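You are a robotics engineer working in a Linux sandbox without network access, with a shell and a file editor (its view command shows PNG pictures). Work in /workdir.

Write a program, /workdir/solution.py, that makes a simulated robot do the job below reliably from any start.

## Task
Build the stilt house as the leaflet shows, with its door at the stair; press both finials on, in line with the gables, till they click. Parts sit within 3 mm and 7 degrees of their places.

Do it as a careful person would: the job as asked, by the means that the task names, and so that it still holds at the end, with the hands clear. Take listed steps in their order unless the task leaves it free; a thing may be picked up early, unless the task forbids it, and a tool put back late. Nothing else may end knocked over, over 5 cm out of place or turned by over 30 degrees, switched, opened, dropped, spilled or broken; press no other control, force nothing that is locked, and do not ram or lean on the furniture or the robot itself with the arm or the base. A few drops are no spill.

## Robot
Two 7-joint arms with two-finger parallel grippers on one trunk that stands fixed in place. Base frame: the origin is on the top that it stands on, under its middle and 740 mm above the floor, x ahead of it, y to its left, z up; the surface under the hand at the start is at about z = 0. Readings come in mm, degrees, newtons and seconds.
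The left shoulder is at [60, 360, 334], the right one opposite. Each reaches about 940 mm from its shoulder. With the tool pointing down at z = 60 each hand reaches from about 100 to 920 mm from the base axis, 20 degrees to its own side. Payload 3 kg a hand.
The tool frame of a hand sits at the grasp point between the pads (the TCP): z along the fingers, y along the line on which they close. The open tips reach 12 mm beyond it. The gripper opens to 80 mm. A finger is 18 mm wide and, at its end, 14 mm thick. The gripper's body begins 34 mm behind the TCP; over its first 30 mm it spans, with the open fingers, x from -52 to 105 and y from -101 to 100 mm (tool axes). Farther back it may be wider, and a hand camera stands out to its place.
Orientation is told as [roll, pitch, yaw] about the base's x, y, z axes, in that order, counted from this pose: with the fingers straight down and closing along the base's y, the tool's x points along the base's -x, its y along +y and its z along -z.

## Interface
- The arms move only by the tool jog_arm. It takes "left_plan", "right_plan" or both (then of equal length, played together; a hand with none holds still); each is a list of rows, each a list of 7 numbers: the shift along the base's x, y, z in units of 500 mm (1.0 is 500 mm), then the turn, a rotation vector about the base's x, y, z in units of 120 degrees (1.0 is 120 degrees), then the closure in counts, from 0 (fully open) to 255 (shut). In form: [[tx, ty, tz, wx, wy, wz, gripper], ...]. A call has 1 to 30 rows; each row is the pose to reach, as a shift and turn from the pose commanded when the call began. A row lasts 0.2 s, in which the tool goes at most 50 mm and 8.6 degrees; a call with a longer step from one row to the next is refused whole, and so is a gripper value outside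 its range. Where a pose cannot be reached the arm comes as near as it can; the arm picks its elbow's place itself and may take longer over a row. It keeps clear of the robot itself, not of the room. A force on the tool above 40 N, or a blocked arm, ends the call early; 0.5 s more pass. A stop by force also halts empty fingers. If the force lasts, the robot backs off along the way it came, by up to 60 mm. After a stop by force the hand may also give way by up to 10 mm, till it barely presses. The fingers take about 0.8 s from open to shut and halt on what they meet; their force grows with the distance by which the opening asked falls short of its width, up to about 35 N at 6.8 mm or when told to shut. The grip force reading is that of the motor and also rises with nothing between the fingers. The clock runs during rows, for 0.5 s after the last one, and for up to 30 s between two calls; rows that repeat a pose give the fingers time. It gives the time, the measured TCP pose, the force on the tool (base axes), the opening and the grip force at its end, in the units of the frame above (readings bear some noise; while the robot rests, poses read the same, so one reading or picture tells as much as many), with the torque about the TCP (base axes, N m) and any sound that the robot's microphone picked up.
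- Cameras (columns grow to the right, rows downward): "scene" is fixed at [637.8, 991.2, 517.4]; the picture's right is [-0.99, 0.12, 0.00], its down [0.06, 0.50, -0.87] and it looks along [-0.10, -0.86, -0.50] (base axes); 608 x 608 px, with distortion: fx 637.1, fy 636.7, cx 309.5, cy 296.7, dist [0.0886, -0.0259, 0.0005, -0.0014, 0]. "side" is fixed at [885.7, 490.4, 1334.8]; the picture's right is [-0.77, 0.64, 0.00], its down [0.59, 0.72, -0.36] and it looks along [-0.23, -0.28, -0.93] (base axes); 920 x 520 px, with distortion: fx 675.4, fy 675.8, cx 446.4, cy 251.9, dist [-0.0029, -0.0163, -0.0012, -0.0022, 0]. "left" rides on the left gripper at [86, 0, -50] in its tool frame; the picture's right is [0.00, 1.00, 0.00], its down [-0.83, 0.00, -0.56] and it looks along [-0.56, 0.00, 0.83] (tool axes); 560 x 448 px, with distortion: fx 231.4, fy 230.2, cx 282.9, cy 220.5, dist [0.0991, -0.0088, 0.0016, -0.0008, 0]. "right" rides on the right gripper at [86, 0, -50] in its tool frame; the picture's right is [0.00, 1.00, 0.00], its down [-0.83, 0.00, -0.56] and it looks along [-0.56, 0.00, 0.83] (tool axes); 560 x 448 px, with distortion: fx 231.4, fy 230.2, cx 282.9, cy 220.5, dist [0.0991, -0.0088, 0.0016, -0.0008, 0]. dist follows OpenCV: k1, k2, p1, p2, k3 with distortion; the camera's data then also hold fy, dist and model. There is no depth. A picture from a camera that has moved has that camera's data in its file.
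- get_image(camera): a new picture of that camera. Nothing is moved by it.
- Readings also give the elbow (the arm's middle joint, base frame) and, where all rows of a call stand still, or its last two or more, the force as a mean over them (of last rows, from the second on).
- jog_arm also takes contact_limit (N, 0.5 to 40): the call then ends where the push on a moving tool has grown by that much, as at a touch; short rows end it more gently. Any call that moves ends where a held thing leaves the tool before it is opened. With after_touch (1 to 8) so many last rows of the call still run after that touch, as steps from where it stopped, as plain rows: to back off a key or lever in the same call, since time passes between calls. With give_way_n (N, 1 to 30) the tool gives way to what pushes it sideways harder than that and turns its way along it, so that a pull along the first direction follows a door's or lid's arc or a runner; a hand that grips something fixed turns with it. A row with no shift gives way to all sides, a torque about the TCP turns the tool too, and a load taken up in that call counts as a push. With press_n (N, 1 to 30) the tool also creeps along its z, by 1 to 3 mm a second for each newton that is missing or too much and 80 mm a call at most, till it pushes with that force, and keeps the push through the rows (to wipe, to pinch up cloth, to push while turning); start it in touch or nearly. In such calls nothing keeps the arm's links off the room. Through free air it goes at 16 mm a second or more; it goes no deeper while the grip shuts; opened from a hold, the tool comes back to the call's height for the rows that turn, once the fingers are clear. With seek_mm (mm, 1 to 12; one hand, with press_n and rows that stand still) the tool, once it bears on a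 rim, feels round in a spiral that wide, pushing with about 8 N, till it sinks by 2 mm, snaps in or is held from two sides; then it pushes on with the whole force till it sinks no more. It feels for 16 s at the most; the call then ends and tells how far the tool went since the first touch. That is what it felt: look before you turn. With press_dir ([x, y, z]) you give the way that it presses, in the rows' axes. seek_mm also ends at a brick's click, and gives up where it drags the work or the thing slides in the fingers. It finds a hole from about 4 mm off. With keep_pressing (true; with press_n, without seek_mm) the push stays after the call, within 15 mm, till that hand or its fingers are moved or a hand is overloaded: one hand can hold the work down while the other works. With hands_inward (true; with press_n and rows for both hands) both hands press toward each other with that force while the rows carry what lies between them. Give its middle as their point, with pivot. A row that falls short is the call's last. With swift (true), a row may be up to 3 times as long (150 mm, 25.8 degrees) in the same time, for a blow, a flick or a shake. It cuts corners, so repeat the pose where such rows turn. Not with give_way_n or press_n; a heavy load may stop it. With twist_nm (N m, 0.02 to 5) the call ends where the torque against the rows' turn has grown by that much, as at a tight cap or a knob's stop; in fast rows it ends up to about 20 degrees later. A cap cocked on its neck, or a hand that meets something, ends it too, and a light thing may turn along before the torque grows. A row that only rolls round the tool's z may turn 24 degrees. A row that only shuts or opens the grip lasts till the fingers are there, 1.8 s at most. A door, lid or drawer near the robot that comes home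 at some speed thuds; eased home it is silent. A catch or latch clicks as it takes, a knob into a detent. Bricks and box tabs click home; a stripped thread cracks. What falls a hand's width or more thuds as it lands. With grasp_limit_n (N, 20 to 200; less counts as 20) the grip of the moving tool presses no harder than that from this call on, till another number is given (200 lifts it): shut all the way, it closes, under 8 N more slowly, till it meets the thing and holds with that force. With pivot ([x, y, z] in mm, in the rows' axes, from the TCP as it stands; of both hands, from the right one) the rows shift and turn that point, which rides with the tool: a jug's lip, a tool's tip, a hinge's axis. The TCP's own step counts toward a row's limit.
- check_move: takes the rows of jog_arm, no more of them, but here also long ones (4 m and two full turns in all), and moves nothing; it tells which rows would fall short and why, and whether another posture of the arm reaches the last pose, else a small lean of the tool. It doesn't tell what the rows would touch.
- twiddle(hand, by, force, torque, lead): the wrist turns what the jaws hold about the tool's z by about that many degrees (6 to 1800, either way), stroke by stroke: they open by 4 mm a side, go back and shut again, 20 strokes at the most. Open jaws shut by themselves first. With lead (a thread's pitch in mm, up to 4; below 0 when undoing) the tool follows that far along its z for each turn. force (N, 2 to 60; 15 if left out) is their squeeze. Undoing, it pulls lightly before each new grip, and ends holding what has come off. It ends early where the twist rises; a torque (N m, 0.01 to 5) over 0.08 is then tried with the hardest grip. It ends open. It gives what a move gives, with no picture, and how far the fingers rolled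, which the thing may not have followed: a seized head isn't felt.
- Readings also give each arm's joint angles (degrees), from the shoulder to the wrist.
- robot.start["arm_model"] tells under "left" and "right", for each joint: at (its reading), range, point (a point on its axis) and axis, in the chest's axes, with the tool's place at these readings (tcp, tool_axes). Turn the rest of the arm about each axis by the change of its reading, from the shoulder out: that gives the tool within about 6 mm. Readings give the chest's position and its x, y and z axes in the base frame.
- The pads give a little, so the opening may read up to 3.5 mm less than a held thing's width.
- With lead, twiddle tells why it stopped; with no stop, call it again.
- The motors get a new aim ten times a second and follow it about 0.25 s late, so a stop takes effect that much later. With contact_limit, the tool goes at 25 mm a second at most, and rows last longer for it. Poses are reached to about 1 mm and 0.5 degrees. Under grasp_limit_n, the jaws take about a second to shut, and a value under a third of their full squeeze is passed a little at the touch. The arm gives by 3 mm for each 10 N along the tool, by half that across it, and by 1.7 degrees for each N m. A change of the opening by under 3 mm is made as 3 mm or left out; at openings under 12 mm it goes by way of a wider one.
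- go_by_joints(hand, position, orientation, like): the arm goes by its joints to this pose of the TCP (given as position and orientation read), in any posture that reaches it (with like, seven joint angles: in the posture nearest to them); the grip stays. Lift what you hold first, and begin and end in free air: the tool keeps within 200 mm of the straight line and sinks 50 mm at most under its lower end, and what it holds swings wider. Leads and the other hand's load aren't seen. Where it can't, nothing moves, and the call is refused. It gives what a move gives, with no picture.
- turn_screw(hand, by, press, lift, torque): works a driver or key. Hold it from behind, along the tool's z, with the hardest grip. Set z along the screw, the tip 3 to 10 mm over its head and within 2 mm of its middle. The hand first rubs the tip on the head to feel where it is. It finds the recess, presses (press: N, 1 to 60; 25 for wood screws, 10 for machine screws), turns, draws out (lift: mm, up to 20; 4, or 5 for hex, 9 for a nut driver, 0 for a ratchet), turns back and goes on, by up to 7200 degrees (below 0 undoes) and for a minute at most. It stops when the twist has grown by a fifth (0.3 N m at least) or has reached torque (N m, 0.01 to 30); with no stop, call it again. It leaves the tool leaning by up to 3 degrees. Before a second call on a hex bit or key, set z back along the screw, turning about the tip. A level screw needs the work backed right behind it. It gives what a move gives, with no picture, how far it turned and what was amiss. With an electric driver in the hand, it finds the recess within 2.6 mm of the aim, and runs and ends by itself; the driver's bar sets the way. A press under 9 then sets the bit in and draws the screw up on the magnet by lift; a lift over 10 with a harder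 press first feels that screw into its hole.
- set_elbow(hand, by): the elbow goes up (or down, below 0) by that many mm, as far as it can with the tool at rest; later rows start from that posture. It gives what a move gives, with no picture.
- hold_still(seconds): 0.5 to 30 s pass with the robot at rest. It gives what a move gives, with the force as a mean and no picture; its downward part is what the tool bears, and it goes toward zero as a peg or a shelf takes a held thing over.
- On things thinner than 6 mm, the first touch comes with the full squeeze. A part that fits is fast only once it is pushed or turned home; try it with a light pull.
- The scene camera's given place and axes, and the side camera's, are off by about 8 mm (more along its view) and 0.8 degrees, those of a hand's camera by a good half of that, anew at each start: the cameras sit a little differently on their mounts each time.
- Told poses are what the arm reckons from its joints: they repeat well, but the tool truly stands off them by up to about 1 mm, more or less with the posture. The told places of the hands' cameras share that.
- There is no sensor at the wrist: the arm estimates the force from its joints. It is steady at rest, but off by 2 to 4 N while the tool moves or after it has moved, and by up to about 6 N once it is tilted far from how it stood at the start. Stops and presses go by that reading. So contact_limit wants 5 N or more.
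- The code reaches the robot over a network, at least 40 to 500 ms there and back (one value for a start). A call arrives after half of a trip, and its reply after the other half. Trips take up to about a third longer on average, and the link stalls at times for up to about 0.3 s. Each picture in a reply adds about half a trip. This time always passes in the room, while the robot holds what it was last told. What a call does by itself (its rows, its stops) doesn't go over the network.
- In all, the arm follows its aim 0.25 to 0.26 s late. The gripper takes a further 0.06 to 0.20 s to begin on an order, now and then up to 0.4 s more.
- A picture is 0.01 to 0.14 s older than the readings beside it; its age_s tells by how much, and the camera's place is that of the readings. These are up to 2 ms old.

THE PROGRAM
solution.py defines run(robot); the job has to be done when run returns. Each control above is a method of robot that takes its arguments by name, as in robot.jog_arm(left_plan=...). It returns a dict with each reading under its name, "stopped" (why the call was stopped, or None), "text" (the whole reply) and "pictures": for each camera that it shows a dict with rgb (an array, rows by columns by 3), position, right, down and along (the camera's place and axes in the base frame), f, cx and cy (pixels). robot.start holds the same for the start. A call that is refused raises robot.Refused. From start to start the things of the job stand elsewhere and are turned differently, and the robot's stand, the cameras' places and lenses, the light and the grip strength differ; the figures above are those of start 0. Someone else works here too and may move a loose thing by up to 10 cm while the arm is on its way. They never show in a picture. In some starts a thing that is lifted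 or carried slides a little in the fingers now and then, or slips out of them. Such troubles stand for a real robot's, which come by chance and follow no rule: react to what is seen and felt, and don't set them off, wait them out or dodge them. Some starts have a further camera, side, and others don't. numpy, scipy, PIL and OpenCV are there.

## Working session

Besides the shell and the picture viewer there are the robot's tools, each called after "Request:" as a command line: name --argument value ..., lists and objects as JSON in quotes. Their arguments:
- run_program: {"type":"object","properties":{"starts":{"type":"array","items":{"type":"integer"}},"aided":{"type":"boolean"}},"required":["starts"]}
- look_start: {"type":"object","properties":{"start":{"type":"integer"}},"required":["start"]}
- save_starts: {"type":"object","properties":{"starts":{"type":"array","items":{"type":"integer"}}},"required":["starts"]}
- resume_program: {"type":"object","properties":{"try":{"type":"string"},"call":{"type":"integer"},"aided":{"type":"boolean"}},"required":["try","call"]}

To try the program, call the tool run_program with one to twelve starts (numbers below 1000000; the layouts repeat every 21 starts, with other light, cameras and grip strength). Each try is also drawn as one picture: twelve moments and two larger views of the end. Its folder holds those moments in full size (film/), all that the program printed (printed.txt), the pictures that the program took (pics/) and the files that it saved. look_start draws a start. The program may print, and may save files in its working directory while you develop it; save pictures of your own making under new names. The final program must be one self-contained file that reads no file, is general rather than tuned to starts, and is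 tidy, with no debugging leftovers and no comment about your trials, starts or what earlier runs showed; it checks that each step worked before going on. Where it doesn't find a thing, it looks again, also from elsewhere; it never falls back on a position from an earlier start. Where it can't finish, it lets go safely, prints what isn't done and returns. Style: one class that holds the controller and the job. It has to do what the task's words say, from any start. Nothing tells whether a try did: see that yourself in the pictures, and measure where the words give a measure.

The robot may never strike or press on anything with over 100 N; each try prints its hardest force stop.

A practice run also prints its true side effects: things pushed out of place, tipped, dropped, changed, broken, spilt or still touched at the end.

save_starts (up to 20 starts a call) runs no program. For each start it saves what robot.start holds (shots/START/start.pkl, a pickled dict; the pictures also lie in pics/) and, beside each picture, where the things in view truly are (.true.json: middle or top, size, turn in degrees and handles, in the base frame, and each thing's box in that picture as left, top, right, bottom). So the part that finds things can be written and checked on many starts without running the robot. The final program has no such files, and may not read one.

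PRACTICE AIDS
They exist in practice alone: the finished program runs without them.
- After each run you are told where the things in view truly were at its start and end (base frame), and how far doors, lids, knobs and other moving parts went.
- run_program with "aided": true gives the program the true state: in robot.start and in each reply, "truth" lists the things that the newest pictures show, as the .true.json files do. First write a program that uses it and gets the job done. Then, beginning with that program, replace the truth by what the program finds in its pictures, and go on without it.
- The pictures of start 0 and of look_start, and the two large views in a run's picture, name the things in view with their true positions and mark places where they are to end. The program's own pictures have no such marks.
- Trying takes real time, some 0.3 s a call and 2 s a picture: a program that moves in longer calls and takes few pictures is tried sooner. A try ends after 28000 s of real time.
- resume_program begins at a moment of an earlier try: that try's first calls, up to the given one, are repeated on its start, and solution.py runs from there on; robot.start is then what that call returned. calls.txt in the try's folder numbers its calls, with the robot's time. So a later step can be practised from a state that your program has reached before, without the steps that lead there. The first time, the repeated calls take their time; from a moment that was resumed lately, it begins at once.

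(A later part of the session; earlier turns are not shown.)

Request:
run_program --starts '[0,2,3,4,5,6,7,9,11,12,14,15]'

```text
start 0: the program ran to its end; ended at 819 s after 420 calls; force stops 0; side effects: none; picture: runs/017_start0/film.png
truly, at the start (base frame, mm): garden board middle [557.0, 97.0, 9.0], turned -162.0 degrees; stilt middle [592.0, -245.0, 42.0], turned 90.0 degrees; stilt middle [544.0, -245.0, 42.0], turned 90.0 degrees; stilt middle [496.0, -245.0, 42.0], turned 90.0 degrees; stilt middle [448.0, -245.0, 42.0], turned 90.0 degrees; house floor middle [618.0, 347.0, 18.0], turned 59.0 degrees; window wall middle [558.0, -110.0, 37.0], turned 90.0 degrees; door wall middle [613.0, -110.0, 37.0], turned 90.0 degrees; gable middle [503.0, -110.0, 58.0], turned 90.0 degrees; gable middle [448.0, -110.0, 58.0], turned 90.0 degrees; tiled stair middle [703.0, 481.0, 29.0], turned 53.0 degrees; model jar middle [622.0, 570.0, 17.0], turned -62.0 degrees; house roof middle [447.0, 314.0, 45.0], turned 90.0 degrees; crossed finial middle [426.0, 436.0, 8.0], turned -115.0 degrees; crossed finial middle [316.0, 353.0, 8.0], turned 172.0 degrees; leaflet middle [224.0, 53.0, 133.0], turned 102.0 degrees
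truly, at the end (base frame, mm): garden board middle [558.0, 97.0, 9.0], turned -161.0 degrees; stilt middle [614.0, 69.0, 42.0], turned -71.0 degrees; stilt middle [530.0, 41.0, 41.0], turned -71.0 degrees; stilt middle [600.0, 109.0, 42.0], turned 19.0 degrees; stilt middle [517.0, 80.0, 42.0], turned 19.0 degrees; house floor middle [566.0, 74.0, 84.0], turned 18.0 degrees; window wall middle [577.0, 41.0, 95.0], turned 19.0 degrees; door wall middle [554.0, 108.0, 95.0], turned 19.0 degrees; gable middle [621.0, 93.0, 116.0], turned 108.0 degrees; gable middle [509.0, 55.0, 116.0], turned 109.0 degrees; tiled stair middle [542.0, 147.0, 42.0], turned -161.0 degrees; model jar middle [494.0, 141.0, 30.0], turned -100.0 degrees; house roof middle [566.0, 74.0, 151.0], turned 18.0 degrees; crossed finial middle [620.0, 93.0, 205.0], turned 19.0 degrees; crossed finial middle [512.0, 56.0, 205.0], turned -161.0 degrees
= roof 11 @call 300 t=579
 plan left c2 w16 lean 0/0 open 36/32
 [304] confirm m0.93 [-0.6  0.2  0.1] [-0.  -0.1 -0.1]
 [311] load m0.88/0.81 [-0.2  0.   0.1] [ 0.1 -0.   0. ] base [-0.1 -0.  -0.1] [-0.  0. -0.] vis [433, 223]
 [314] load m0.84/0.78 [ 0.  -0.2  0.1] [0.  0.  0.1] base [ 0.  -0.1  0. ] [-0.  0.  0.] vis [435, 337]
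 lower 0.6 F [0.2 0.8 0.9] off [ 0.1 -0.   0.6]
 [320] seat m0.80 [0.4 0.2 0.2] [ 0.1  0.1 -0. ]
== finial 12 @call 320 t=614
 plan left c93 w16 lean 40/50 open 36/32
 [325] confirm m0.83 [ 0.4 -0.   0.1] [0.  0.  0.2]
 [332] load m0.63/0.63 [0.4 0.4 0.8] [ 0.1  0.1 -0.2] base [-0.3 -0.1 -0.1] [0.1 0.  0. ] vis [162, 63]
 [335] load m0.63/0.65 [-0.  -0.1 -0.2] [-0.1 -0.4  0.1] base [-0.1  0.   0.1] [0.1 0.  0. ] vis [162, 61]
 lower -0.4 F [-1.3  3.3 -0.6] off [-0.1 -0.2 -0.5]
 [341] seat m0.39 [-0.   0.5  2.2] [ 2.2 -1.  -1.1]
== finial 12 @call 341 t=654
 plan left c3 w4 lean 2/0 open 24/20
 [345] seat m0.51 [-0.1 -0.1  1. ] [ 1.1  0.5 -0.5]
 press 8 F [-0.1  0.8  8. ] [ 1.6 -0.6 -0.9] 4.1 False
   [351] jog_arm stopped=None heard: snap
 press 12 F [-0.6  0.8 10.7] [-0.2  0.3 -1.1] 4.1 True
 [355] seat m0.52 [ 0.1 -0.   0.1] [0.1 0.  0.1]
== finial 13 @call 355 t=678
 plan left c32 w16 lean 20/20 open 36/32
 [360] confirm m0.84 [-0.1  1.   0.2] [-0.  -0.  -0.3]
 [366] load m0.74/0.68 [0.1 0.1 1.1] [ 0.2 -0.4  0.3] base None vis [220]
 lower 1.0 F [-2.3  1.1  6. ] off [0.  0.4 1. ]
 put down [557.1 420.    8. ]
 plan left c97 w16 lean 20/70 open 36/32
 [374] confirm m0.89 [ 0.   0.7 -0.5] [-0.  -0.   0.3]
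 [384] load m0.66/0.65 [-0.4  0.4 -0.1] [ 0.4 -0.4  0. ] base [ 0.1 -0.1 -0.1] [-0.1 -0.1 -0.2] vis [203, 85]
 [387] load m0.69/0.68 [-0.2  0.4  0.1] [-0.4  0.  -0.4] base [ 0. -0.  0.] [-0.1 -0.  -0. ] vis [202, 81]
 lower -0.6 F [-2.5 -0.9  0.6] off [ 0.5  0.  -0.7]
 [393] seat m0.49 [0.1 0.2 0.9] [-0.1  0.3  0.1]
== finial 13 @call 393 t=757
 plan left c3 w4 lean 0/0 open 24/20
 [399] seat m0.58 [0.2 0.3 1. ] [0.5 0.4 0.2]
 press 8 F [-0.2  0.9  7.3] [ 0.4 -0.7 -1.1] 3.7 False
   [405] jog_arm stopped=None heard: snap
 press 12 F [-1.8  1.  12.1] [ 0.5 -0.4 -0.8] 3.7 True
 [409] seat m0.60 [ 0.  -0.1 -0. ] [-0.1  0.2  0.2]
== inspect @call 409 t=787
  check boar 0.71/963 wind 0.00/0 door 0.44/46 gabl 0.40/192 gabl 0.47/189 stil 0.08/6 stil 0.10/10 stil 0.06/17 stil 0.18/20 jar 0.64/287 fini 0.56/269 fini 0.52/157 floo 0.49/397 roof 0.76/888 stai 0.37/345
END clock 818 cpu 84 real 1063 calls 420
MISHAPS [('floor', 1)] OPEN []

start 2: the program ran to its end; ended at 616 s after 413 calls; force stops 0; side effects: none; picture: runs/017_start2/film.png
truly, at the start (base frame, mm): garden board middle [596.0, 83.0, 9.0], turned -177.0 degrees; stilt middle [592.0, -245.0, 42.0], turned 90.0 degrees; stilt middle [544.0, -245.0, 42.0], turned 90.0 degrees; stilt middle [496.0, -245.0, 42.0], turned 90.0 degrees; stilt middle [448.0, -245.0, 42.0], turned 90.0 degrees; house floor middle [454.0, 576.0, 18.0], turned -166.0 degrees; window wall middle [558.0, -110.0, 37.0], turned 90.0 degrees; door wall middle [613.0, -110.0, 37.0], turned 90.0 degrees; gable middle [503.0, -110.0, 58.0], turned 90.0 degrees; gable middle [448.0, -110.0, 58.0], turned 90.0 degrees; tiled stair middle [681.0, 505.0, 29.0], turned -171.0 degrees; model jar middle [328.0,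 324.0, 17.0], turned -153.0 degrees; house roof middle [488.0, 315.0, 45.0], turned -12.0 degrees; crossed finial middle [683.0, 262.0, 8.0], turned 32.0 degrees; crossed finial middle [659.0, 414.0, 8.0], turned -72.0 degrees
truly, at the end (base frame, mm): garden board middle [595.0, 84.0, 9.0], turned -177.0 degrees; stilt middle [641.0, 41.0, 42.0], turned -87.0 degrees; stilt middle [553.0, 37.0, 41.0], turned -87.0 degrees; stilt middle [640.0, 84.0, 41.0], turned -178.0 degrees; stilt middle [552.0, 79.0, 42.0], turned -177.0 degrees; house floor middle [597.0, 60.0, 84.0], turned -178.0 degrees; window wall middle [599.0, 25.0, 95.0], turned 2.0 degrees; door wall middle [596.0, 96.0, 95.0], turned 2.0 degrees; gable middle [656.0, 62.0, 116.0], turned 92.0 degrees; gable middle [538.0, 58.0, 116.0], turned 92.0 degrees; tiled stair middle [593.0, 137.0, 42.0], turned -177.0 degrees; model jar middle [546.0, 144.0, 30.0], turned -102.0 degrees; house roof middle [598.0, 60.0, 151.0], turned 2.0 degrees; crossed finial middle [541.0, 58.0, 205.0], turned -179.0 degrees; crossed finial middle [655.0, 62.0, 205.0], turned 3.0 degrees
]
 [309] load m0.83/0.79 [-0.  -0.2 -0.3] [0.  0.  0.3] base [-0.1  0.1 -0.4] [ 0.   0.1 -0.2] vis [429, 235]
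 [312] load m0.81/0.74 [0.  0.1 0.2] [-0.1  0.  -0. ] base [ 0.   0.2 -0.1] [-0.   0.1 -0.1] vis [431, 319]
 lower 0.5 F [1.2 1.  3.7] off [0.2 0.  0.5]
 [318] seat m0.75 [0.3 0.  0.6] [ 0.1 -0.1 -0. ]
== finial 12 @call 318 t=451
 plan left c92 w16 lean 30/60 open 36/32
 [321] confirm m0.85 [ 0.   0.3 -0.1] [ 0.  -0.   0.1]
Trying again: the left hand finds no way.
== finial 12 @call 328 t=478
 [334] load m0.79/0.74 [-0.5  0.2  0.3] [ 0.  -0.1  0.1] base [ 0.  -0.  -0.1] [ 0.1 -0.   0. ] vis [153, 81]
 [337] load m0.82/0.75 [0.1 0.  0.1] [ 0.1 -0.  -0. ] base [-0.   0.1 -0. ] [0.1 0.  0. ] vis [153, 85]
 lower -0.9 F [ 2.7 -1.3 -1.3] off [-0.3 -0.4 -0.8]
 [343] seat m0.73 [-0.8  0.6  1.2] [ -0.    0.3 -58.9]
== finial 12 @call 343 t=499
 plan left c5 w4 lean 0/0 open 24/20
 [349] seat m0.66 [-0.3 -0.1  1.4] [ -0.2  -0.  -59.7]
 press 8 F [ 0.  -0.1  7.5] [ 0.8  0.  -0.4] 3.6 False
 press 12 F [ 0.1  0.4 12.6] [ 0.8 -0.5 -0.2] 3.6 False
 press 16 F [-0.2  0.2 16.5] [ 0.5 -0.1 -0.2] 3.6 False
 press 20 F [-0.3  0.7 19.8] [-0.1 -0.8 -0.3] 3.6 False
   [358] jog_arm stopped=None heard: snap
 press 25 F [-1.5  2.2 24.9] [ 0.6 -0.1 -0.6] 3.6 True
 [362] seat m0.69 [ 0.9 -0.7 -0.2] [ 0.1  0.  -0.6]
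== finial 13 @call 362 t=529
 plan left c96 w16 lean 40/50 open 36/32
 [368] confirm m0.88 [0.  0.2 0. ] [-0.  -0.  -0.4]
 [375] load m0.65/0.67 [-0.8 -0.1  1.2] [0.3 0.4 0.3] base [ 0.4 -0.2 -0.2] [ 0.  -0.   0.1] vis [140, 82]
 [378] load m0.73/0.66 [ 0.4 -0.2  0. ] [0.1 0.2 0. ] base [ 0.1  0.2 -0.1] [ 0.  -0.1  0. ] vis [151, 87]
 lower -0.5 F [1.6 0.5 1.4] off [-0.6  0.5 -0.5]
 [384] seat m0.56 [-0.1  0.6  1.5] [ 0.5 -0.4 60.9]
== finial 13 @call 384 t=563
 plan left c2 w4 lean 1/0 open 24/20
 [389] seat m0.51 [-0.1  0.5  0.9] [ 0.2  0.7 61.4]
 press 8 F [ 0.9 -0.2  7.6] [ 1.  -0.2 -1.4] 3.6 False
 press 12 F [ 1.5  0.  12.1] [ 0.6 -0.3  0.1] 3.6 False
 press 16 F [ 2.6 -0.4 15.5] [ 0.6 -0.1 -0.6] 3.6 False
   [397] jog_arm stopped=None heard: snap
 press 20 F [ 0.8  0.4 20.3] [ 1.   0.1 -0.9] 3.6 True
 [401] seat m0.57 [ 0.9 -0.1 -0.1] [-0.1  0.   0.7]
== inspect @call 401 t=588
  check boar 0.67/994 wind 0.00/0 door 0.34/46 gabl 0.60/184 gabl 0.65/182 stil 0.11/9 stil 0.18/20 stil 0.12/7 stil 0.20/16 roof 0.68/854 floo 0.40/361 jar 0.55/269 fini 0.47/111 fini 0.40/253 stai 0.39/328
END clock 616 cpu 83 real 929 calls 413
MISHAPS [('finial', 1)] OPEN []

start 3: the program ran to its end; ended at 510 s after 274 calls; force stops 0; side effects: none; picture: runs/017_start3/film.png
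truly, at the start (base frame, mm): garden board middle [603.0, 128.0, 9.0], turned 84.0 degrees; stilt middle [592.0, -195.0, 42.0], turned 90.0 degrees; stilt middle [544.0, -195.0, 42.0], turned 90.0 degrees; stilt middle [496.0, -195.0, 42.0], turned 90.0 degrees; stilt middle [448.0, -195.0, 42.0], turned 90.0 degrees; house floor middle [551.0, 334.0, 18.0], turned -14.0 degrees; window wall middle [558.0, -60.0, 37.0], turned 90.0 degrees; door wall middle [613.0, -60.0, 37.0], turned 90.0 degrees; gable middle [503.0, -60.0, 58.0], turned 90.0 degrees; gable middle [448.0, -60.0, 58.0], turned 90.0 degrees; tiled stair middle [382.0, 311.0, 29.0], turned 20.0 degrees; model jar middle [481.0, 495.0, 17.0], turned -77.0 degrees; house roof middle [630.0, 564.0, 45.0], turned -63.0 degrees; crossed finial middle [366.0, 497.0, 8.0], turned -11.0 degrees; crossed finial middle [382.0, 195.0, 8.0], turned -4.0 degrees
truly, at the end (base frame, mm): garden board middle [603.0, 128.0, 9.0], turned 84.0 degrees; stilt middle [555.0, 90.0, 42.0], turned -96.0 degrees; stilt middle [564.0, 177.0, 42.0], turned 84.0 degrees; stilt middle [597.0, 85.0, 42.0], turned 84.0 degrees; stilt middle [606.0, 172.0, 42.0], turned -97.0 degrees; house floor middle [580.0, 131.0, 84.0], turned -96.0 degrees; window wall middle [616.0, 127.0, 95.0], turned 84.0 degrees; door wall middle [545.0, 135.0, 95.0], turned 84.0 degrees; gable middle [587.0, 190.0, 116.0], turned 174.0 degrees; gable middle [575.0, 71.0, 116.0], turned 174.0 degrees; tiled stair middle [382.0, 311.0, 29.0], turned 20.0 degrees; model jar middle [662.0, 441.0, 14.0], turned -149.0 degrees; house roof middle [630.0, 564.0, 45.0], turned -63.0 degrees; crossed finial middle [366.0, 497.0, 8.0], turned -11.0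 degrees; crossed finial middle [382.0, 195.0, 8.0], turned -4.0 degrees
89] confirm m0.39 [-0.3  0.1  0.3] [ 0. -0. -0.]
 [196] load m0.70/0.73 [-0.3  0.1  0.1] [ 0.4 -0.   0.1] base [ 0.  -0.   0.1] [ 0. -0. -0.] vis [120, 434]
 [199] load m0.53/0.64 [0.1 0.  0. ] [-0. -0.  0.] base [ 0.  -0.  -0.1] [-0. -0. -0.] vis [120, 409]
 lower -0.7 F [-1.1  0.3  3.1] off [ 0.7  0.5 -0.5]
 [205] seat m0.65 [ 0.1 -0.2  0.5] [0.1 0.1 0.2]
== gable 7 @call 205 t=372
 plan left c11 w5 lean 0/0 open 25/21
 [210] confirm m0.45 [ 0.5 -0.1  0. ] [ 0.  -0.   0.2]
 [218] load m0.79/0.79 [ 0.1 -0.2  0.1] [ 0.7  0.  -0.3] base [ 0.1  0.1 -0. ] [-0.1 -0.1  0.2] vis [113, 255]
 [221] load m0.64/0.59 [0.2 0.  0.1] [-0.  0. -0.] base [-0.1 -0.   0.1] [ 0.  -0.   0.1] vis [113, 219]
 lower 0.2 F [-0.7  0.9  1.1] off [ 0.1 -0.3  0.2]
 [227] seat m0.53 [-0.1  0.1  0.2] [0.2 0.2 0.3]
== gable 8 @call 227 t=417
 plan left c11 w5 lean 0/0 open 25/21
 [231] confirm m0.44 [ 0.5 -0.2  0.1] [ 0.  -0.  -0.1]
 [238] load m0.81/0.77 [ 0.  -0.3 -0.5] [ 0.4 -0.4  0.2] base [ 0.1 -0.  -0. ] [0.1 0.  0. ] vis [116, 232]
 [241] load m0.81/0.76 [-0.   0.2  0.2] [-0.  -0.  -0.2] base [ 0.1  0.  -0. ] [ 0.  -0.   0.1] vis [113, 219]
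 lower 0.0 F [1.9 0.9 0.3] off [ 1.  -0.4  0. ]
 [247] seat m0.75 [0.1 0.2 0.1] [ 0.1  0.1 -0.1]
== jar 9 @call 247 t=451
 plan left c45 w29 lean 20/20 open 49/45
 [252] confirm m0.67 [ 0.3 -0.1  0. ] [-0. -0. -0.]
   [259] jog_arm stopped=stopped in row 16 (left hand): the held thing left the tool; the commanded pose is now the measured one heard: thud
 [259] MISS jar by lose m0.67 at [615.1 330.6 161. ] held
Trying again: the jar has left the fingers.
   find level=True 0.23 (array([661., 440.,  17.]), [-0.0, 0.0, 1.0])
   find level=False 0.61 (array([662., 441.,  13.]), [0.64, -0.72, 0.26])
  [268] best place jar m0.61 views 3 [661.9 440.6  13.4] [0.64, -0.72, 0.26]
  [274] best place jar m0.69 views 5 [661.7 440.7  13.3] [0.65, -0.72, 0.26]
  check roof 0.87/1184
== jar 9 @call 274 t=510
Trying again: no grip is found for the jar.
== jar 9 @call 274 t=510
Trying again: no grip is found for the jar.
== jar 9 @call 274 t=510
Trying again: no grip is found for the jar.
== jar 9 @call 274 t=510
Trying again: no grip is found for the jar.
== jar 9 @call 274 t=510
Trying again: no grip is found for the jar.
== jar 9 @call 274 t=510
Trying again: no grip is found for the jar.
== jar 9 @call 274 t=510
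FAIL no grip is found for the jar
END clock 510 cpu 449 real 1217 calls 274
MISHAPS [('jar', 8)] OPEN ['jar', 'stair', 'roof', 'finial', 'finial']

start 4: the program ran to its end; ended at 789 s after 465 calls; force stops 2, the hardest at 49 N; side effects: none; picture: runs/017_start4/film.png
truly, at the start (base frame, mm): garden board middle [577.0, 110.0, 9.0], turned -11.0 degrees; stilt middle [592.0, -245.0, 42.0], turned 90.0 degrees; stilt middle [544.0, -245.0, 42.0], turned 90.0 degrees; stilt middle [496.0, -245.0, 42.0], turned 90.0 degrees; stilt middle [448.0, -245.0, 42.0], turned 90.0 degrees; house floor middle [611.0, 331.0, 18.0], turned 85.0 degrees; window wall middle [558.0, -110.0, 37.0], turned 90.0 degrees; door wall middle [613.0, -110.0, 37.0], turned 90.0 degrees; gable middle [503.0, -110.0, 58.0], turned 90.0 degrees; gable middle [448.0, -110.0, 58.0], turned 90.0 degrees; tiled stair middle [572.0, 469.0, 29.0], turned -18.0 degrees; model jar middle [709.0, 332.0, 17.0], turned -131.0 degrees; house roof middle [410.0, 343.0, 45.0], turned 175.0 degrees; crossed finial middle [701.0, 388.0, 8.0], turned 153.0 degrees; crossed finial middle [513.0, 588.0, 8.0], turned -95.0 degrees; leaflet middle [216.0, 4.0, 133.0], turned 105.0 degrees
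truly, at the end (base frame, mm): garden board middle [578.0, 110.0, 9.0], turned -11.0 degrees; stilt middle [514.0, 133.0, 24.0], turned 100.0 degrees; stilt middle [630.0, 145.0, 42.0], turned -101.0 degrees; stilt middle [537.0, 118.0, 42.0], turned 169.0 degrees; stilt middle [621.0, 104.0, 42.0], turned 169.0 degrees; house floor middle [528.0, 151.0, 66.0], turned 18.0 degrees; window wall middle [518.0, 183.0, 45.0], turned -162.0 degrees; door wall middle [533.0, 137.0, 98.0], turned -162.0 degrees; gable middle [423.0, 212.0, 3.0], turned 115.0 degrees; gable middle [546.0, 292.0, 12.0], turned 152.0 degrees; tiled stair middle [568.0, 58.0, 42.0], turned -12.0 degrees; model jar middle [612.0, 41.0, 30.0], turned -153.0 degrees; house roof middle [467.0, 363.0, 38.0], turned -165.0 degrees; crossed finial middle [396.0, 391.0, 19.0], turned -164.0 degrees; crossed finial middle [513.0, 588.0, 8.0], turned -95.0 degrees
0.42/197 stai 0.42/149
 [392] MISS gable by check_things m0.04 at [523.3 143.7 116.7] 
 [392] MISS gable by check_things m0.06 at [640.1 121.4 116.5] 
 [392] MISS roof by check_things m0.04 at [581.7 132.9 151.1] 
 [392] MISS floor by check_things m0.04 at [581.6 132.9  84. ] 
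   find level=True 0.20 (array([524., 259.,  58.]), [-0.0, -0.0, 1.0])
   find level=False 0.82 (array([545., 293.,  12.]), [0.47, 0.87, 0.14])
  [400] best place gable m0.82 views 3 [545.1 292.6  11.8] [0.47, 0.87, 0.14]
  [405] best place gable m0.88 views 5 [545.1 292.5  11.8] [0.48, 0.87, 0.14]
  check
   find level=True 0.13 (array([427., 195.,  59.]), [-0.0, -0.0, 1.0])
   find level=False 0.19 (array([435., 210.,  18.]), [0.94, 0.29, 0.17])
  [412] best place gable m0.19 views 3 [434.6 210.4  18.5] [0.94, 0.29, 0.17]
   find level=True 0.15 (array([530., 159.,  59.]), [-0.0, -0.0, 1.0])
   find level=False 0.57 (array([422., 212.,   2.]), [0.9, 0.43, -0.0])
  [419] best place gable m0.57 views 6 [422.4 212.3   2.5] [0.9, 0.43, -0.0]
  [424] best place gable m0.77 views 5 [422.4 212.3   2.4] [0.9, 0.43, 0.0]
  check
   find level=True 0.09 (array([487., 333.,  45.]), [-0.0, -0.0, 1.0])
   find level=False 0.09 (array([487., 275.,  46.]), [-0.43, 0.62, -0.65])
  [430] best place roof m0.09 views 3 [487.2 332.7  45. ] [-0.0, -0.0, 1.0]
   find level=True 0.15 (array([475., 356.,  45.]), [-0.0, 0.0, 1.0])
   find level=False 0.23 (array([466., 349.,  63.]), [-0.0, 0.96, -0.28])
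  [438] best place roof m0.23 views 6 [465.6 349.   63.4] [-0.0, 0.96, -0.28]
   find level=True 0.15 (array([475., 348.,  45.]), [-0.0, -0.0, 1.0])
   find level=False 0.69 (array([467., 363.,  37.]), [-0.31, 0.79, -0.53])
  [443] best place roof m0.69 views 5 [466.7 363.4  36.9] [-0.31, 0.79, -0.53]
  check
   find level=True 0.00 None
   find level=False 0.18 (array([522., 166.,  53.]), [-0.32, 0.95, 0.02])
  [450] best place floor m0.18 views 3 [521.7 166.   52.7] [-0.32, 0.95, 0.02]
   find level=True 0.00 None
   find level=False 0.15 (array([532., 140.,  58.]), [-0.15, 0.84, -0.52])
  [458] best place floor m0.15 views 6 [532.1 140.4  57.9] [-0.15, 0.84, -0.52]
   find level=True 0.00 None
   find level=False 0.15 (array([535., 143.,  57.]), [-0.22, 0.84, -0.49])
  [465] best place floor m0.15 views 9 [535.  143.2  57.2] [-0.22, 0.84, -0.49]
FAIL the floor is not found again
END clock 789 cpu 110 real 1088 calls 465
MISHAPS [('finial', 1)] OPEN ['floor', 'gable', 'gable', 'roof', 'finial', 'finial']

start 5: the program ran to its end; ended at 759 s after 402 calls; force stops 0; side effects: none; picture: runs/017_start5/film.png
truly, at the start (base frame, mm): garden board middle [531.0, 60.0, 9.0], turned 90.0 degrees; stilt middle [592.0, -245.0, 42.0], turned 90.0 degrees; stilt middle [544.0, -245.0, 42.0], turned 90.0 degrees; stilt middle [496.0, -245.0, 42.0], turned 90.0 degrees; stilt middle [448.0, -245.0, 42.0], turned 90.0 degrees; house floor middle [653.0, 346.0, 18.0], turned 79.0 degrees; window wall middle [558.0, -110.0, 37.0], turned 90.0 degrees; door wall middle [613.0, -110.0, 37.0], turned 90.0 degrees; gable middle [503.0, -110.0, 58.0], turned 90.0 degrees; gable middle [448.0, -110.0, 58.0], turned 90.0 degrees; tiled stair middle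 [500.0, 511.0, 29.0], turned -151.0 degrees; model jar middle [711.0, 218.0, 17.0], turned -113.0 degrees; house roof middle [455.0, 342.0, 45.0], turned -44.0 degrees; crossed finial middle [325.0, 384.0, 8.0], turned 99.0 degrees; crossed finial middle [631.0, 493.0, 8.0], turned -87.0 degrees; leaflet middle [198.0, 64.0, 133.0], turned 100.0 degrees
truly, at the end (base frame, mm): garden board middle [531.0, 61.0, 9.0], turned 90.0 degrees; stilt middle [487.0, 16.0, 41.0], turned 90.0 degrees; stilt middle [487.0, 104.0, 42.0], turned -90.0 degrees; stilt middle [529.0, 17.0, 42.0], turned 90.0 degrees; stilt middle [529.0, 105.0, 41.0], turned -90.0 degrees; house floor middle [508.0, 60.0, 84.0], turned -89.0 degrees; window wall middle [544.0, 61.0, 95.0], turned 91.0 degrees; door wall middle [473.0, 59.0, 95.0], turned 91.0 degrees; gable middle [508.0, 119.0, 116.0], turned -179.0 degrees; gable middle [509.0, 0.0, 116.0], turned 1.0 degrees; tiled stair middle [585.0, 60.0, 42.0], turned 90.0 degrees; model jar middle [593.0, 107.0, 30.0], turned 80.0 degrees; house roof middle [509.0, 58.0, 151.0], turned -89.0 degrees; crossed finial middle [509.0, 1.0, 205.0], turned -90.0 degrees; crossed finial middle [508.0, 115.0, 205.0], turned 91.0 degrees
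[-0. -0.  0.] vis [260, 117]
 lower 0.0 F [-0.3 -1.7  4.5] off [ 0.5 -0.5  0. ]
 [283] seat m0.44 [ 0.6 -0.5  0.3] [ 0.1  0.2 -0.1]
== roof 11 @call 283 t=512
 plan left c3 w16 lean 0/0 open 36/32
 [287] confirm m0.94 [ 0.3 -0.1  0.7] [-0.   0.1 -0. ]
 [294] load m0.62/0.64 [ 0.2  0.4 -0.3] [-0.1 -0.  -0.1] base [ 0.2  0.  -0. ] [ 0.   0.  -0.2] vis [441, 325]
 [297] load m0.71/0.70 [ 0.   0.1 -0.1] [-0.  0. -0.] base [ 0.  0. -0.] [ 0.   0.  -0.1] vis [441, 311]
 lower 0.2 F [-0.1  0.9  3.9] off [-0.1 -0.5  0.2]
 [303] seat m0.80 [ 0.2 -0.7 -0. ] [-0.   0.1  0.2]
== finial 12 @call 303 t=548
 plan left c92 w16 lean 40/50 open 36/32
 [308] confirm m0.82 [-0.2  0.   0.2] [-0.   0.  -0.2]
 [317] load m0.76/0.76 [-0.   0.2 -0.4] [-0.1 -0.3  0.2] base [0.1 0.1 0. ] [ 0.  -0.1 -0. ] vis [152, 78]
 [320] load m0.68/0.70 [ 0.2  0.1 -0.2] [-0.2  0.1 -0.1] base [ 0. -0.  0.] [-0. -0.  0.] vis [151, 79]
 lower -1.4 F [0.2 0.6 1.7] off [ 0.3 -0.6 -1.4]
 [326] seat m0.42 [ 0.1 -0.9  2.2] [ 0.4 -0.7 -0.6]
== finial 12 @call 326 t=589
 plan left c0 w4 lean 1/0 open 24/20
 [332] seat m0.64 [ 0.4 -0.4  1. ] [ 0.2  1.1 -0.2]
 press 8 F [-0.2  0.4  7.7] [ 0.5 -0.2 -0.6] 3.5 False
   [338] jog_arm stopped=None heard: snap
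 press 12 F [-0.4  0.4 11.5] [ 0.5 -0.7 -0.8] 3.5 True
 [342] seat m0.64 [ 0.4 -0.1 -0.4] [-0.1  0.7 -0.4]
== finial 13 @call 342 t=615
 plan left c98 w16 lean 40/50 open 36/32
 [349] confirm m0.82 [-0.1 -0.   0.2] [ 0.   0.  -0.1]
 [362] load m0.63/0.71 [-0.5  0.6 -0.1] [-0.4  0.1 -0.4] base [ 0.1 -0.3 -0.2] [-0.   0.1 -0.2] vis [153, 80]
 [365] load m0.74/0.71 [0.1 0.3 0.2] [ 0.1 -0.   0.1] base [-0.  -0.1  0.1] [-0.1 -0.1  0. ] vis [153, 83]
 lower -0.7 F [-1.5 -1.4  1.8] off [ 0.  -0.2 -0.7]
 [371] seat m0.54 [0.1 0.1 1.8] [-0.8  0.  57.4]
== finial 13 @call 371 t=684
 plan left c1 w4 lean 1/0 open 24/20
 [377] seat m0.67 [-0.1 -0.   1.4] [-0.1  0.4 59.2]
 press 8 F [0.3 0.5 7.9] [ 1.1 -0.8 -0.6] 3.5 False
 press 12 F [ 0.4 -0.3 11.5] [-0.1 -0.2 -0.2] 3.5 False
 press 16 F [ 0.4  0.  16.3] [ 0.3 -1.2 -0.4] 3.5 False
   [385] jog_arm stopped=None heard: snap
 press 20 F [-0.2 -0.3 21. ] [-0.1  0.  -0.8] 3.5 True
 [389] seat m0.65 [-0.  -0.4  0.6] [-0.1  0.1 -0.9]
== inspect @call 389 t=730
  check boar 0.47/863 wind 0.50/33 door 0.09/32 gabl 0.59/200 gabl 0.14/19 stil 0.15/12 stil 0.13/12 stil 0.19/8 stil 0.14/12 roof 0.68/899 floo 0.35/438 jar 0.58/215 fini 0.57/139 fini 0.41/266 stai 0.26/231
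END clock 759 cpu 86 real 1022 calls 402
MISHAPS [] OPEN []

start 6: the program ran to its end; ended at 813 s after 463 calls; force stops 0; side effects: none; picture: runs/017_start6/film.png
truly, at the start (base frame, mm): garden board middle [586.0, 79.0, 9.0], turned -169.0 degrees; stilt middle [592.0, -245.0, 42.0], turned 90.0 degrees; stilt middle [544.0, -245.0, 42.0], turned 90.0 degrees; stilt middle [496.0, -245.0, 42.0], turned 90.0 degrees; stilt middle [448.0, -245.0, 42.0], turned 90.0 degrees; house floor middle [684.0, 516.0, 18.0], turned -82.0 degrees; window wall middle [558.0, -110.0, 37.0], turned 90.0 degrees; door wall middle [613.0, -110.0, 37.0], turned 90.0 degrees; gable middle [503.0, -110.0, 58.0], turned 90.0 degrees; gable middle [448.0, -110.0, 58.0], turned 90.0 degrees; tiled stair middle [528.0, 481.0, 29.0], turned -158.0 degrees; model jar middle [514.0, 418.0, 17.0], turned 89.0 degrees; house roof middle [464.0, 290.0, 45.0], turned -177.0 degrees; crossed finial middle [422.0, 17.0, 8.0], turned -169.0 degrees; crossed finial middle [611.0, 390.0, 8.0], turned -107.0 degrees
truly, at the end (base frame, mm): garden board middle [585.0, 80.0, 9.0], turned -169.0 degrees; stilt middle [637.0, 45.0, 41.0], turned -79.0 degrees; stilt middle [550.0, 28.0, 42.0], turned -79.0 degrees; stilt middle [629.0, 86.0, 42.0], turned -169.0 degrees; stilt middle [542.0, 69.0, 42.0], turned -169.0 degrees; house floor middle [590.0, 57.0, 84.0], turned 11.0 degrees; window wall middle [596.0, 22.0, 95.0], turned 11.0 degrees; door wall middle [583.0, 92.0, 95.0], turned 11.0 degrees; gable middle [648.0, 68.0, 116.0], turned 101.0 degrees; gable middle [532.0, 45.0, 116.0], turned 101.0 degrees; tiled stair middle [575.0, 132.0, 42.0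], turned -169.0 degrees; model jar middle [527.0, 131.0, 30.0], turned 152.0 degrees; house roof middle [590.0, 57.0, 151.0], turned -169.0 degrees; crossed finial middle [646.0, 68.0, 205.0], turned 11.0 degrees; crossed finial middle [535.0, 45.0, 205.0], turned -169.0 degrees
 hand): the force on the tool changed by as much as was asked; the commanded pose now lies on the row's line, as far along as th
 lower 0.4 F [-0.7  0.2 -2.8] off [ 0.2 -0.1  0.4]
 [353] seat m0.67 [ 0.5 -0.3  0.2] [-0.2 -0.2 -0. ]
== roof 11 @call 353 t=603
 plan left c0 w16 lean 0/0 open 36/32
 [358] confirm m0.89 [-0.1 -0.2  0.2] [-0.1  0.   0. ]
 [365] load m0.87/0.79 [ 0.4 -0.4 -0.1] [ 0.  -0.  -0.4] base [ 0.1 -0.1  0.1] [-0.  0.  0.] vis [365, 224]
 [368] load m0.83/0.76 [ 0.  -0.1  0. ] [-0.  0.  0.] base [-0.1  0.  -0. ] [-0.   0.   0.1] vis [365, 316]
 lower 0.2 F [-0.4  1.1 -0.1] off [ 0.6 -0.3  0.2]
 [374] seat m0.80 [ 0.6 -0.1 -0. ] [-0.1 -0.1  0.2]
== finial 12 @call 374 t=642
 plan left c96 w16 lean 40/50 open 36/32
 [380] confirm m0.87 [ 0.3 -0.8  0.2] [-0.   0.  -0.3]
 [387] load m0.76/0.70 [ 0.2 -0.4 -0.2] [-0.   0.5  0.2] base [-0. -0. -0.] [ 0. -0.  0.] vis [159, 81]
 [390] load m0.75/0.69 [ 0.   0.2 -0.1] [-0.1 -0.1  0. ] base [ 0.1  0.1 -0. ] [0.1 0.1 0. ] vis [158, 78]
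 lower -0.2 F [ 2.1  0.5 -2. ] off [ 0.1 -0.6 -0.1]
 [396] seat m0.73 [-0.2  0.6  1.6] [  0.3   0.5 -59.1]
== finial 12 @call 396 t=682
 plan left c4 w4 lean 1/0 open 24/20
 [402] seat m0.67 [-0.1  0.1  1.2] [ -0.    0.3 -59.5]
 press 8 F [0.4 0.8 8.6] [ 0.9 -0.5 -0.6] 3.5 False
   [408] jog_arm stopped=None heard: snap
 press 12 F [ 0.   0.8 11.6] [ 0.1  0.1 -1.3] 3.5 True
 [412] seat m0.69 [ 1.4  0.3 -0.1] [0.3 0.3 0.2]
== finial 13 @call 412 t=712
 plan left c100 w16 lean 30/60 open 36/32
 [420] confirm m0.85 [-0.4 -0.8  0.1] [-0.   0.  -0.2]
 [429] load m0.64/0.67 [0.5 1.  0.4] [-0.1  0.2 -0.4] base [ 1.2  0.2 -0.1] [-0. -0. -0.] vis [164, 82]
 [432] load m0.78/0.72 [ 0.2 -0.1 -0.2] [ 0.2 -0.   0.2] base [-0.  -0.   0.1] [ 0.1 -0.   0. ] vis [164, 78]
 lower -1.1 F [ 1.3  0.5 -2.6] off [-0.1  0.5 -1.2]
 [438] seat m0.67 [0.4 0.7 1.4] [ 0.1 -0.2 20.2]
== finial 13 @call 438 t=762
 plan left c3 w4 lean 0/0 open 24/20
 [442] seat m0.58 [0.3 0.5 0.8] [ 0.7  0.3 20.1]
 press 8 F [ 1.5 -0.8  7.7] [ 0.7  0.1 -0.8] 3.8 False
   [448] jog_arm stopped=None heard: snap
 press 12 F [ 1.5 -0.9 11.6] [ 0.4 -0.7 -1.3] 3.8 True
 [452] seat m0.62 [-1.1  0.1 -0.1] [ 0.2 -0.   0.1]
== inspect @call 452 t=785
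  check boar 0.73/972 wind 0.00/0 door 0.40/44 gabl 0.58/179 gabl 0.54/165 stil 0.07/8 stil 0.25/21 stil 0.06/7 stil 0.18/21 roof 0.65/857 floo 0.38/391 jar 0.59/290 fini 0.46/190 fini 0.57/172 stai 0.55/353
END clock 813 cpu 81 real 1138 calls 463
MISHAPS [('stair', 1)] OPEN []

start 7: the program ran to its end; ended at 684 s after 415 calls; force stops 0; side effects: none; picture: runs/017_start7/film.png
truly, at the start (base frame, mm): garden board middle [494.0, 94.0, 9.0], turned 63.0 degrees; stilt middle [592.0, -245.0, 42.0], turned 90.0 degrees; stilt middle [544.0, -245.0, 42.0], turned 90.0 degrees; stilt middle [496.0, -245.0, 42.0], turned 90.0 degrees; stilt middle [448.0, -245.0, 42.0], turned 90.0 degrees; house floor middle [645.0, 379.0, 18.0], turned -86.0 degrees; window wall middle [558.0, -110.0, 37.0], turned 90.0 degrees; door wall middle [613.0, -110.0, 37.0], turned 90.0 degrees; gable middle [503.0, -110.0, 58.0], turned 90.0 degrees; gable middle [448.0, -110.0, 58.0], turned 90.0 degrees; tiled stair middle [635.0, 511.0, 29.0], turned -115.0 degrees; model jar middle [667.0, 185.0, 17.0], turned -29.0 degrees; house roof middle [489.0, 322.0, 45.0], turned 92.0 degrees; crossed finial middle [511.0, 567.0, 8.0], turned -172.0 degrees; crossed finial middle [526.0, 475.0, 8.0], turned -149.0 degrees
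truly, at the end (base frame, mm): garden board middle [495.0, 94.0, 9.0], turned 63.0 degrees; stilt middle [435.0, 76.0, 42.0], turned -117.0 degrees; stilt middle [476.0, 154.0, 42.0], turned 62.0 degrees; stilt middle [473.0, 56.0, 42.0], turned 62.0 degrees; stilt middle [514.0, 134.0, 42.0], turned -118.0 degrees; house floor middle [475.0, 105.0, 84.0], turned -117.0 degrees; window wall middle [443.0, 121.0, 95.0], turned 63.0 degrees; door wall middle [506.0, 89.0, 95.0], turned 63.0 degrees; gable middle [448.0, 52.0, 116.0], turned -27.0 degrees; gable middle [503.0, 158.0, 116.0], turned 153.0 degrees; tiled stair middle [542.0, 70.0, 42.0], turned 62.0 degrees; model jar middle [571.0, 107.0, 30.0], turned 180.0 degrees; house roof middle [475.0, 104.0, 151.0], turned -117.0 degrees; crossed finial middle [501.0, 155.0, 205.0], turned 63.0 degrees; crossed finial middle [449.0, 54.0, 205.0], turned -118.0 degrees
 -0.2 -0.1] [ 0.1 -0.   0.1] base [ 0.1 -0.1 -0. ] [-0.  -0.1  0. ] vis [257, 109]
 lower -0.1 F [ 0.2 -1.5 -0.1] off [-0.2  0.1 -0.1]
 [296] seat m0.80 [-0.2  0.   0.1] [ 0.  -0.  -0.5]
== roof 11 @call 296 t=487
 plan left c3 w16 lean 0/0 open 36/32
 [300] confirm m0.86 [ 0.3 -0.3  0.1] [ 0.   0.1 -0. ]
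 [310] load m0.84/0.77 [-0.2  1.7 -0.2] [-0.2 -0.1 -0.6] base [-0.2 -0.   0. ] [ 0.  -0.   0.1] vis [429, 244]
 [313] load m0.87/0.79 [ 0.1 -0.8  0. ] [-0.   0.   0.5] base [-0.1  0.  -0.1] [ 0.  0. -0.] vis [434, 312]
 lower 0.1 F [-0.1 -0.4  3.1] off [-0.3 -0.6  0.1]
 [319] seat m0.78 [-0.4 -0.5  0.2] [-0.1 -0.  -0. ]
== finial 12 @call 319 t=525
 plan left c97 w16 lean 20/70 open 36/32
 [323] confirm m0.86 [ 0.3 -0.4 -0.2] [-0. -0. -0.]
 [333] load m0.75/0.69 [ 0.2  0.2 -0.5] [-0.1 -0.   0. ] base [0. 0. 0.] [0. 0. 0.] vis [192, 87]
 [336] load m0.76/0.68 [-0.2  0.2 -0.1] [-0.3 -0.2 -0.4] base [-0. -0. -0.] [0. 0. 0.] vis [192, 74]
 lower -0.1 F [ 7.5 -0.6  1.8] off [ 0.4 -0.5 -0.1]
 [342] seat m0.60 [-0.1 -0.2  1.4] [-0.   0.2 -1.7]
== finial 12 @call 342 t=561
 plan left c1 w4 lean 0/0 open 24/20
 [350] seat m0.70 [-0.1 -0.2  1.3] [-0.1 -0.1 -2.1]
 press 8 F [-0.8  0.3  7.7] [ 0.9 -1.2 -0.7] 3.6 False
 press 12 F [-1.7  0.1 12.5] [ 0.  -0.8 -0.3] 3.6 False
 press 16 F [-0.4 -0.3 16.2] [-0.2  0.2 -0.2] 3.6 False
   [358] jog_arm stopped=None heard: snap
 press 20 F [-2.8 -0.5 21.3] [ 0.5  0.  -1. ] 3.6 True
 [362] seat m0.73 [-0.1  0.1  0.2] [ 0.6  0.7 -0.5]
== finial 13 @call 362 t=598
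 plan left c95 w16 lean 20/70 open 36/32
 [368] confirm m0.83 [ 0.4 -0.2 -0.3] [ 0.  -0.   0.4]
 [377] load m0.72/0.67 [ 0.2  0.4 -0.1] [-0.2 -0.  -0.5] base [ 0.1 -0.2 -0.1] [-0.   0.   0.2] vis [191, 73]
 [380] load m0.69/0.65 [ 0.1  0.2 -0.4] [-0.1 -0.1 -0.1] base [-0.1 -0.1  0. ] [ 0.  -0.   0.1] vis [191, 74]
 lower -0.8 F [-1.6  5.   0.3] off [ 0.4  0.2 -0.8]
 [386] seat m0.56 [0.5 0.3 1.9] [ 0.1 -0.1 -1. ]
== finial 13 @call 386 t=635
 plan left c1 w4 lean 0/0 open 24/20
 [393] seat m0.65 [0.7 0.1 1.2] [-0.1 -0.1 -0.8]
   [398] jog_arm stopped=None heard: snap
 press 8 F [-1.3  0.9  7.9] [ 1.5 -0.6 -1.6] 3.6 True
 [402] seat m0.61 [-0.1  0.1  0.4] [ 0.1 -0.2  0.1]
== inspect @call 402 t=656
  check boar 0.48/960 wind 0.16/32 door 0.00/2 gabl 0.29/26 gabl 0.68/304 stil 0.05/8 stil 0.00/0 stil 0.02/6 stil 0.03/7 roof 0.77/987 floo 0.31/549 jar 0.43/183 fini 0.39/163 fini 0.60/281 stai 0.37/173
END clock 684 cpu 77 real 965 calls 415
MISHAPS [('stilt', 1)] OPEN []

start 9: the program ran to its end; ended at 781 s after 469 calls; force stops 0; side effects: none; picture: runs/017_start9/film.png
truly, at the start (base frame, mm): garden board middle [598.0, 88.0, 9.0], turned 96.0 degrees; stilt middle [592.0, -245.0, 42.0], turned 90.0 degrees; stilt middle [544.0, -245.0, 42.0], turned 90.0 degrees; stilt middle [496.0, -245.0, 42.0], turned 90.0 degrees; stilt middle [448.0, -245.0, 42.0], turned 90.0 degrees; house floor middle [610.0, 314.0, 18.0], turned 100.0 degrees; window wall middle [558.0, -110.0, 37.0], turned 90.0 degrees; door wall middle [613.0, -110.0, 37.0], turned 90.0 degrees; gable middle [503.0, -110.0, 58.0], turned 90.0 degrees; gable middle [448.0, -110.0, 58.0], turned 90.0 degrees; tiled stair middle [636.0, 434.0, 29.0], turned -66.0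 degrees; model jar middle [432.0, 256.0, 17.0], turned -46.0 degrees; house roof middle [401.0, 414.0, 45.0], turned 176.0 degrees; crossed finial middle [558.0, 496.0, 8.0], turned -91.0 degrees; crossed finial middle [519.0, 399.0, 8.0], turned 92.0 degrees; leaflet middle [220.0, 77.0, 133.0], turned 77.0 degrees
truly, at the end (base frame, mm): garden board middle [598.0, 88.0, 9.0], turned 96.0 degrees; stilt middle [559.0, 40.0, 41.0], turned 97.0 degrees; stilt middle [549.0, 127.0, 42.0], turned -84.0 degrees; stilt middle [601.0, 44.0, 42.0], turned -84.0 degrees; stilt middle [591.0, 132.0, 41.0], turned -84.0 degrees; house floor middle [575.0, 86.0, 84.0], turned 97.0 degrees; window wall middle [610.0, 90.0, 95.0], turned 97.0 degrees; door wall middle [540.0, 81.0, 95.0], turned 97.0 degrees; gable middle [568.0, 144.0, 116.0], turned -173.0 degrees; gable middle [583.0, 25.0, 116.0], turned 7.0 degrees; tiled stair middle [651.0, 94.0, 42.0], turned 96.0 degrees; model jar middle [654.0, 142.0, 30.0], turned -60.0 degrees; house roof middle [575.0, 83.0, 151.0], turned 97.0 degrees; crossed finial middle [568.0, 140.0, 205.0], turned -83.0 degrees; crossed finial middle [582.0, 27.0, 205.0], turned -83.0 degrees
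 [359] jog_arm stopped=stopped in row 4 (left hand): the held thing left the tool; the commanded pose is now the measured one
 [359] MISS finial by lose m0.84 at [587.  383.1 107.6] held
Trying again: the finial has left the fingers.
   find level=True 0.67 (array([571., 418.,   8.]), [0.99, 0.16, 0.0])
  [366] best place finial m0.67 views 3 [570.8 418.2   8. ] [0.99, 0.16, 0.0]
  [372] best place finial m0.83 views 5 [570.8 418.3   8.4] [0.99, 0.16, 0.0]
  check fini 0.65/567
== finial 12 @call 372 t=608
 plan left c89 w16 lean 40/50 open 36/32
 [377] confirm m0.84 [-0.6 -0.  -0.1] [ 0.  -0.   0.2]
 [384] load m0.69/0.75 [-0.6  0.6  1.3] [ 0.1  0.9 -0.1] base [-0.1  0.2  0. ] [-0.  0. -0.] vis [155, 86]
 [387] load m0.74/0.70 [ 0.1  0.  -0.3] [-0.2 -0.2 -0.2] base [ 0.  0. -0.] [-0.  -0.  -0.1] vis [154, 82]
 lower -1.2 F [-0.8  1.5  3.4] off [ 0.5 -0.2 -1.2]
 [393] seat m0.59 [ 0.1 -0.5  1.6] [ 0.2 -0.  -0.1]
== finial 12 @call 393 t=640
 plan left c0 w4 lean 0/0 open 24/20
 [403] seat m0.70 [ 0.7 -0.2  0.7] [-0.1  0.2 -0.1]
 press 8 F [-1.2  2.2  7.9] [ 0.3  0.1 -0.4] 4.0 False
 press 12 F [-1.5  2.4 11.7] [ 0.4 -0.7 -0.1] 4.0 False
   [410] jog_arm stopped=None heard: snap
 press 16 F [-2.2  2.1 15.2] [ 0.5  0.  -1.2] 4.0 True
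 [414] seat m0.66 [ 0.1 -1.9  0.1] [-0.2  0.7  0.3]
== finial 13 @call 414 t=679
 plan left c98 w16 lean 20/70 open 36/32
 [422] confirm m0.75 [ 0.2 -0.2 -0. ] [-0.  -0.  -0.1]
 [431] load m0.66/0.61 [ 0.3  0.4 -0.3] [-0.1 -0.3 -0.3] base [ 0.  -0.5 -0.1] [-0.  0. -0.] vis [188, 0]
 [434] load m0.68/0.62 [0.2 0.2 0.3] [-0.2  0.2 -0. ] base [ 0.1 -0.8 -0.1] [-0.1  0.  -0.1] vis [187, 0]
 lower -0.6 F [-0.1  0.1  3. ] off [-0.  -0.  -0.6]
 [440] seat m0.52 [-0.3 -0.3  1.5] [-0.   0.1 -0.2]
== finial 13 @call 440 t=724
 plan left c0 w4 lean 0/0 open 24/20
 [447] seat m0.65 [-0.  -0.2  1. ] [0.  0.6 0.2]
 press 8 F [-0.3  1.1  8.1] [ 0.6 -0.5 -0.4] 4.0 False
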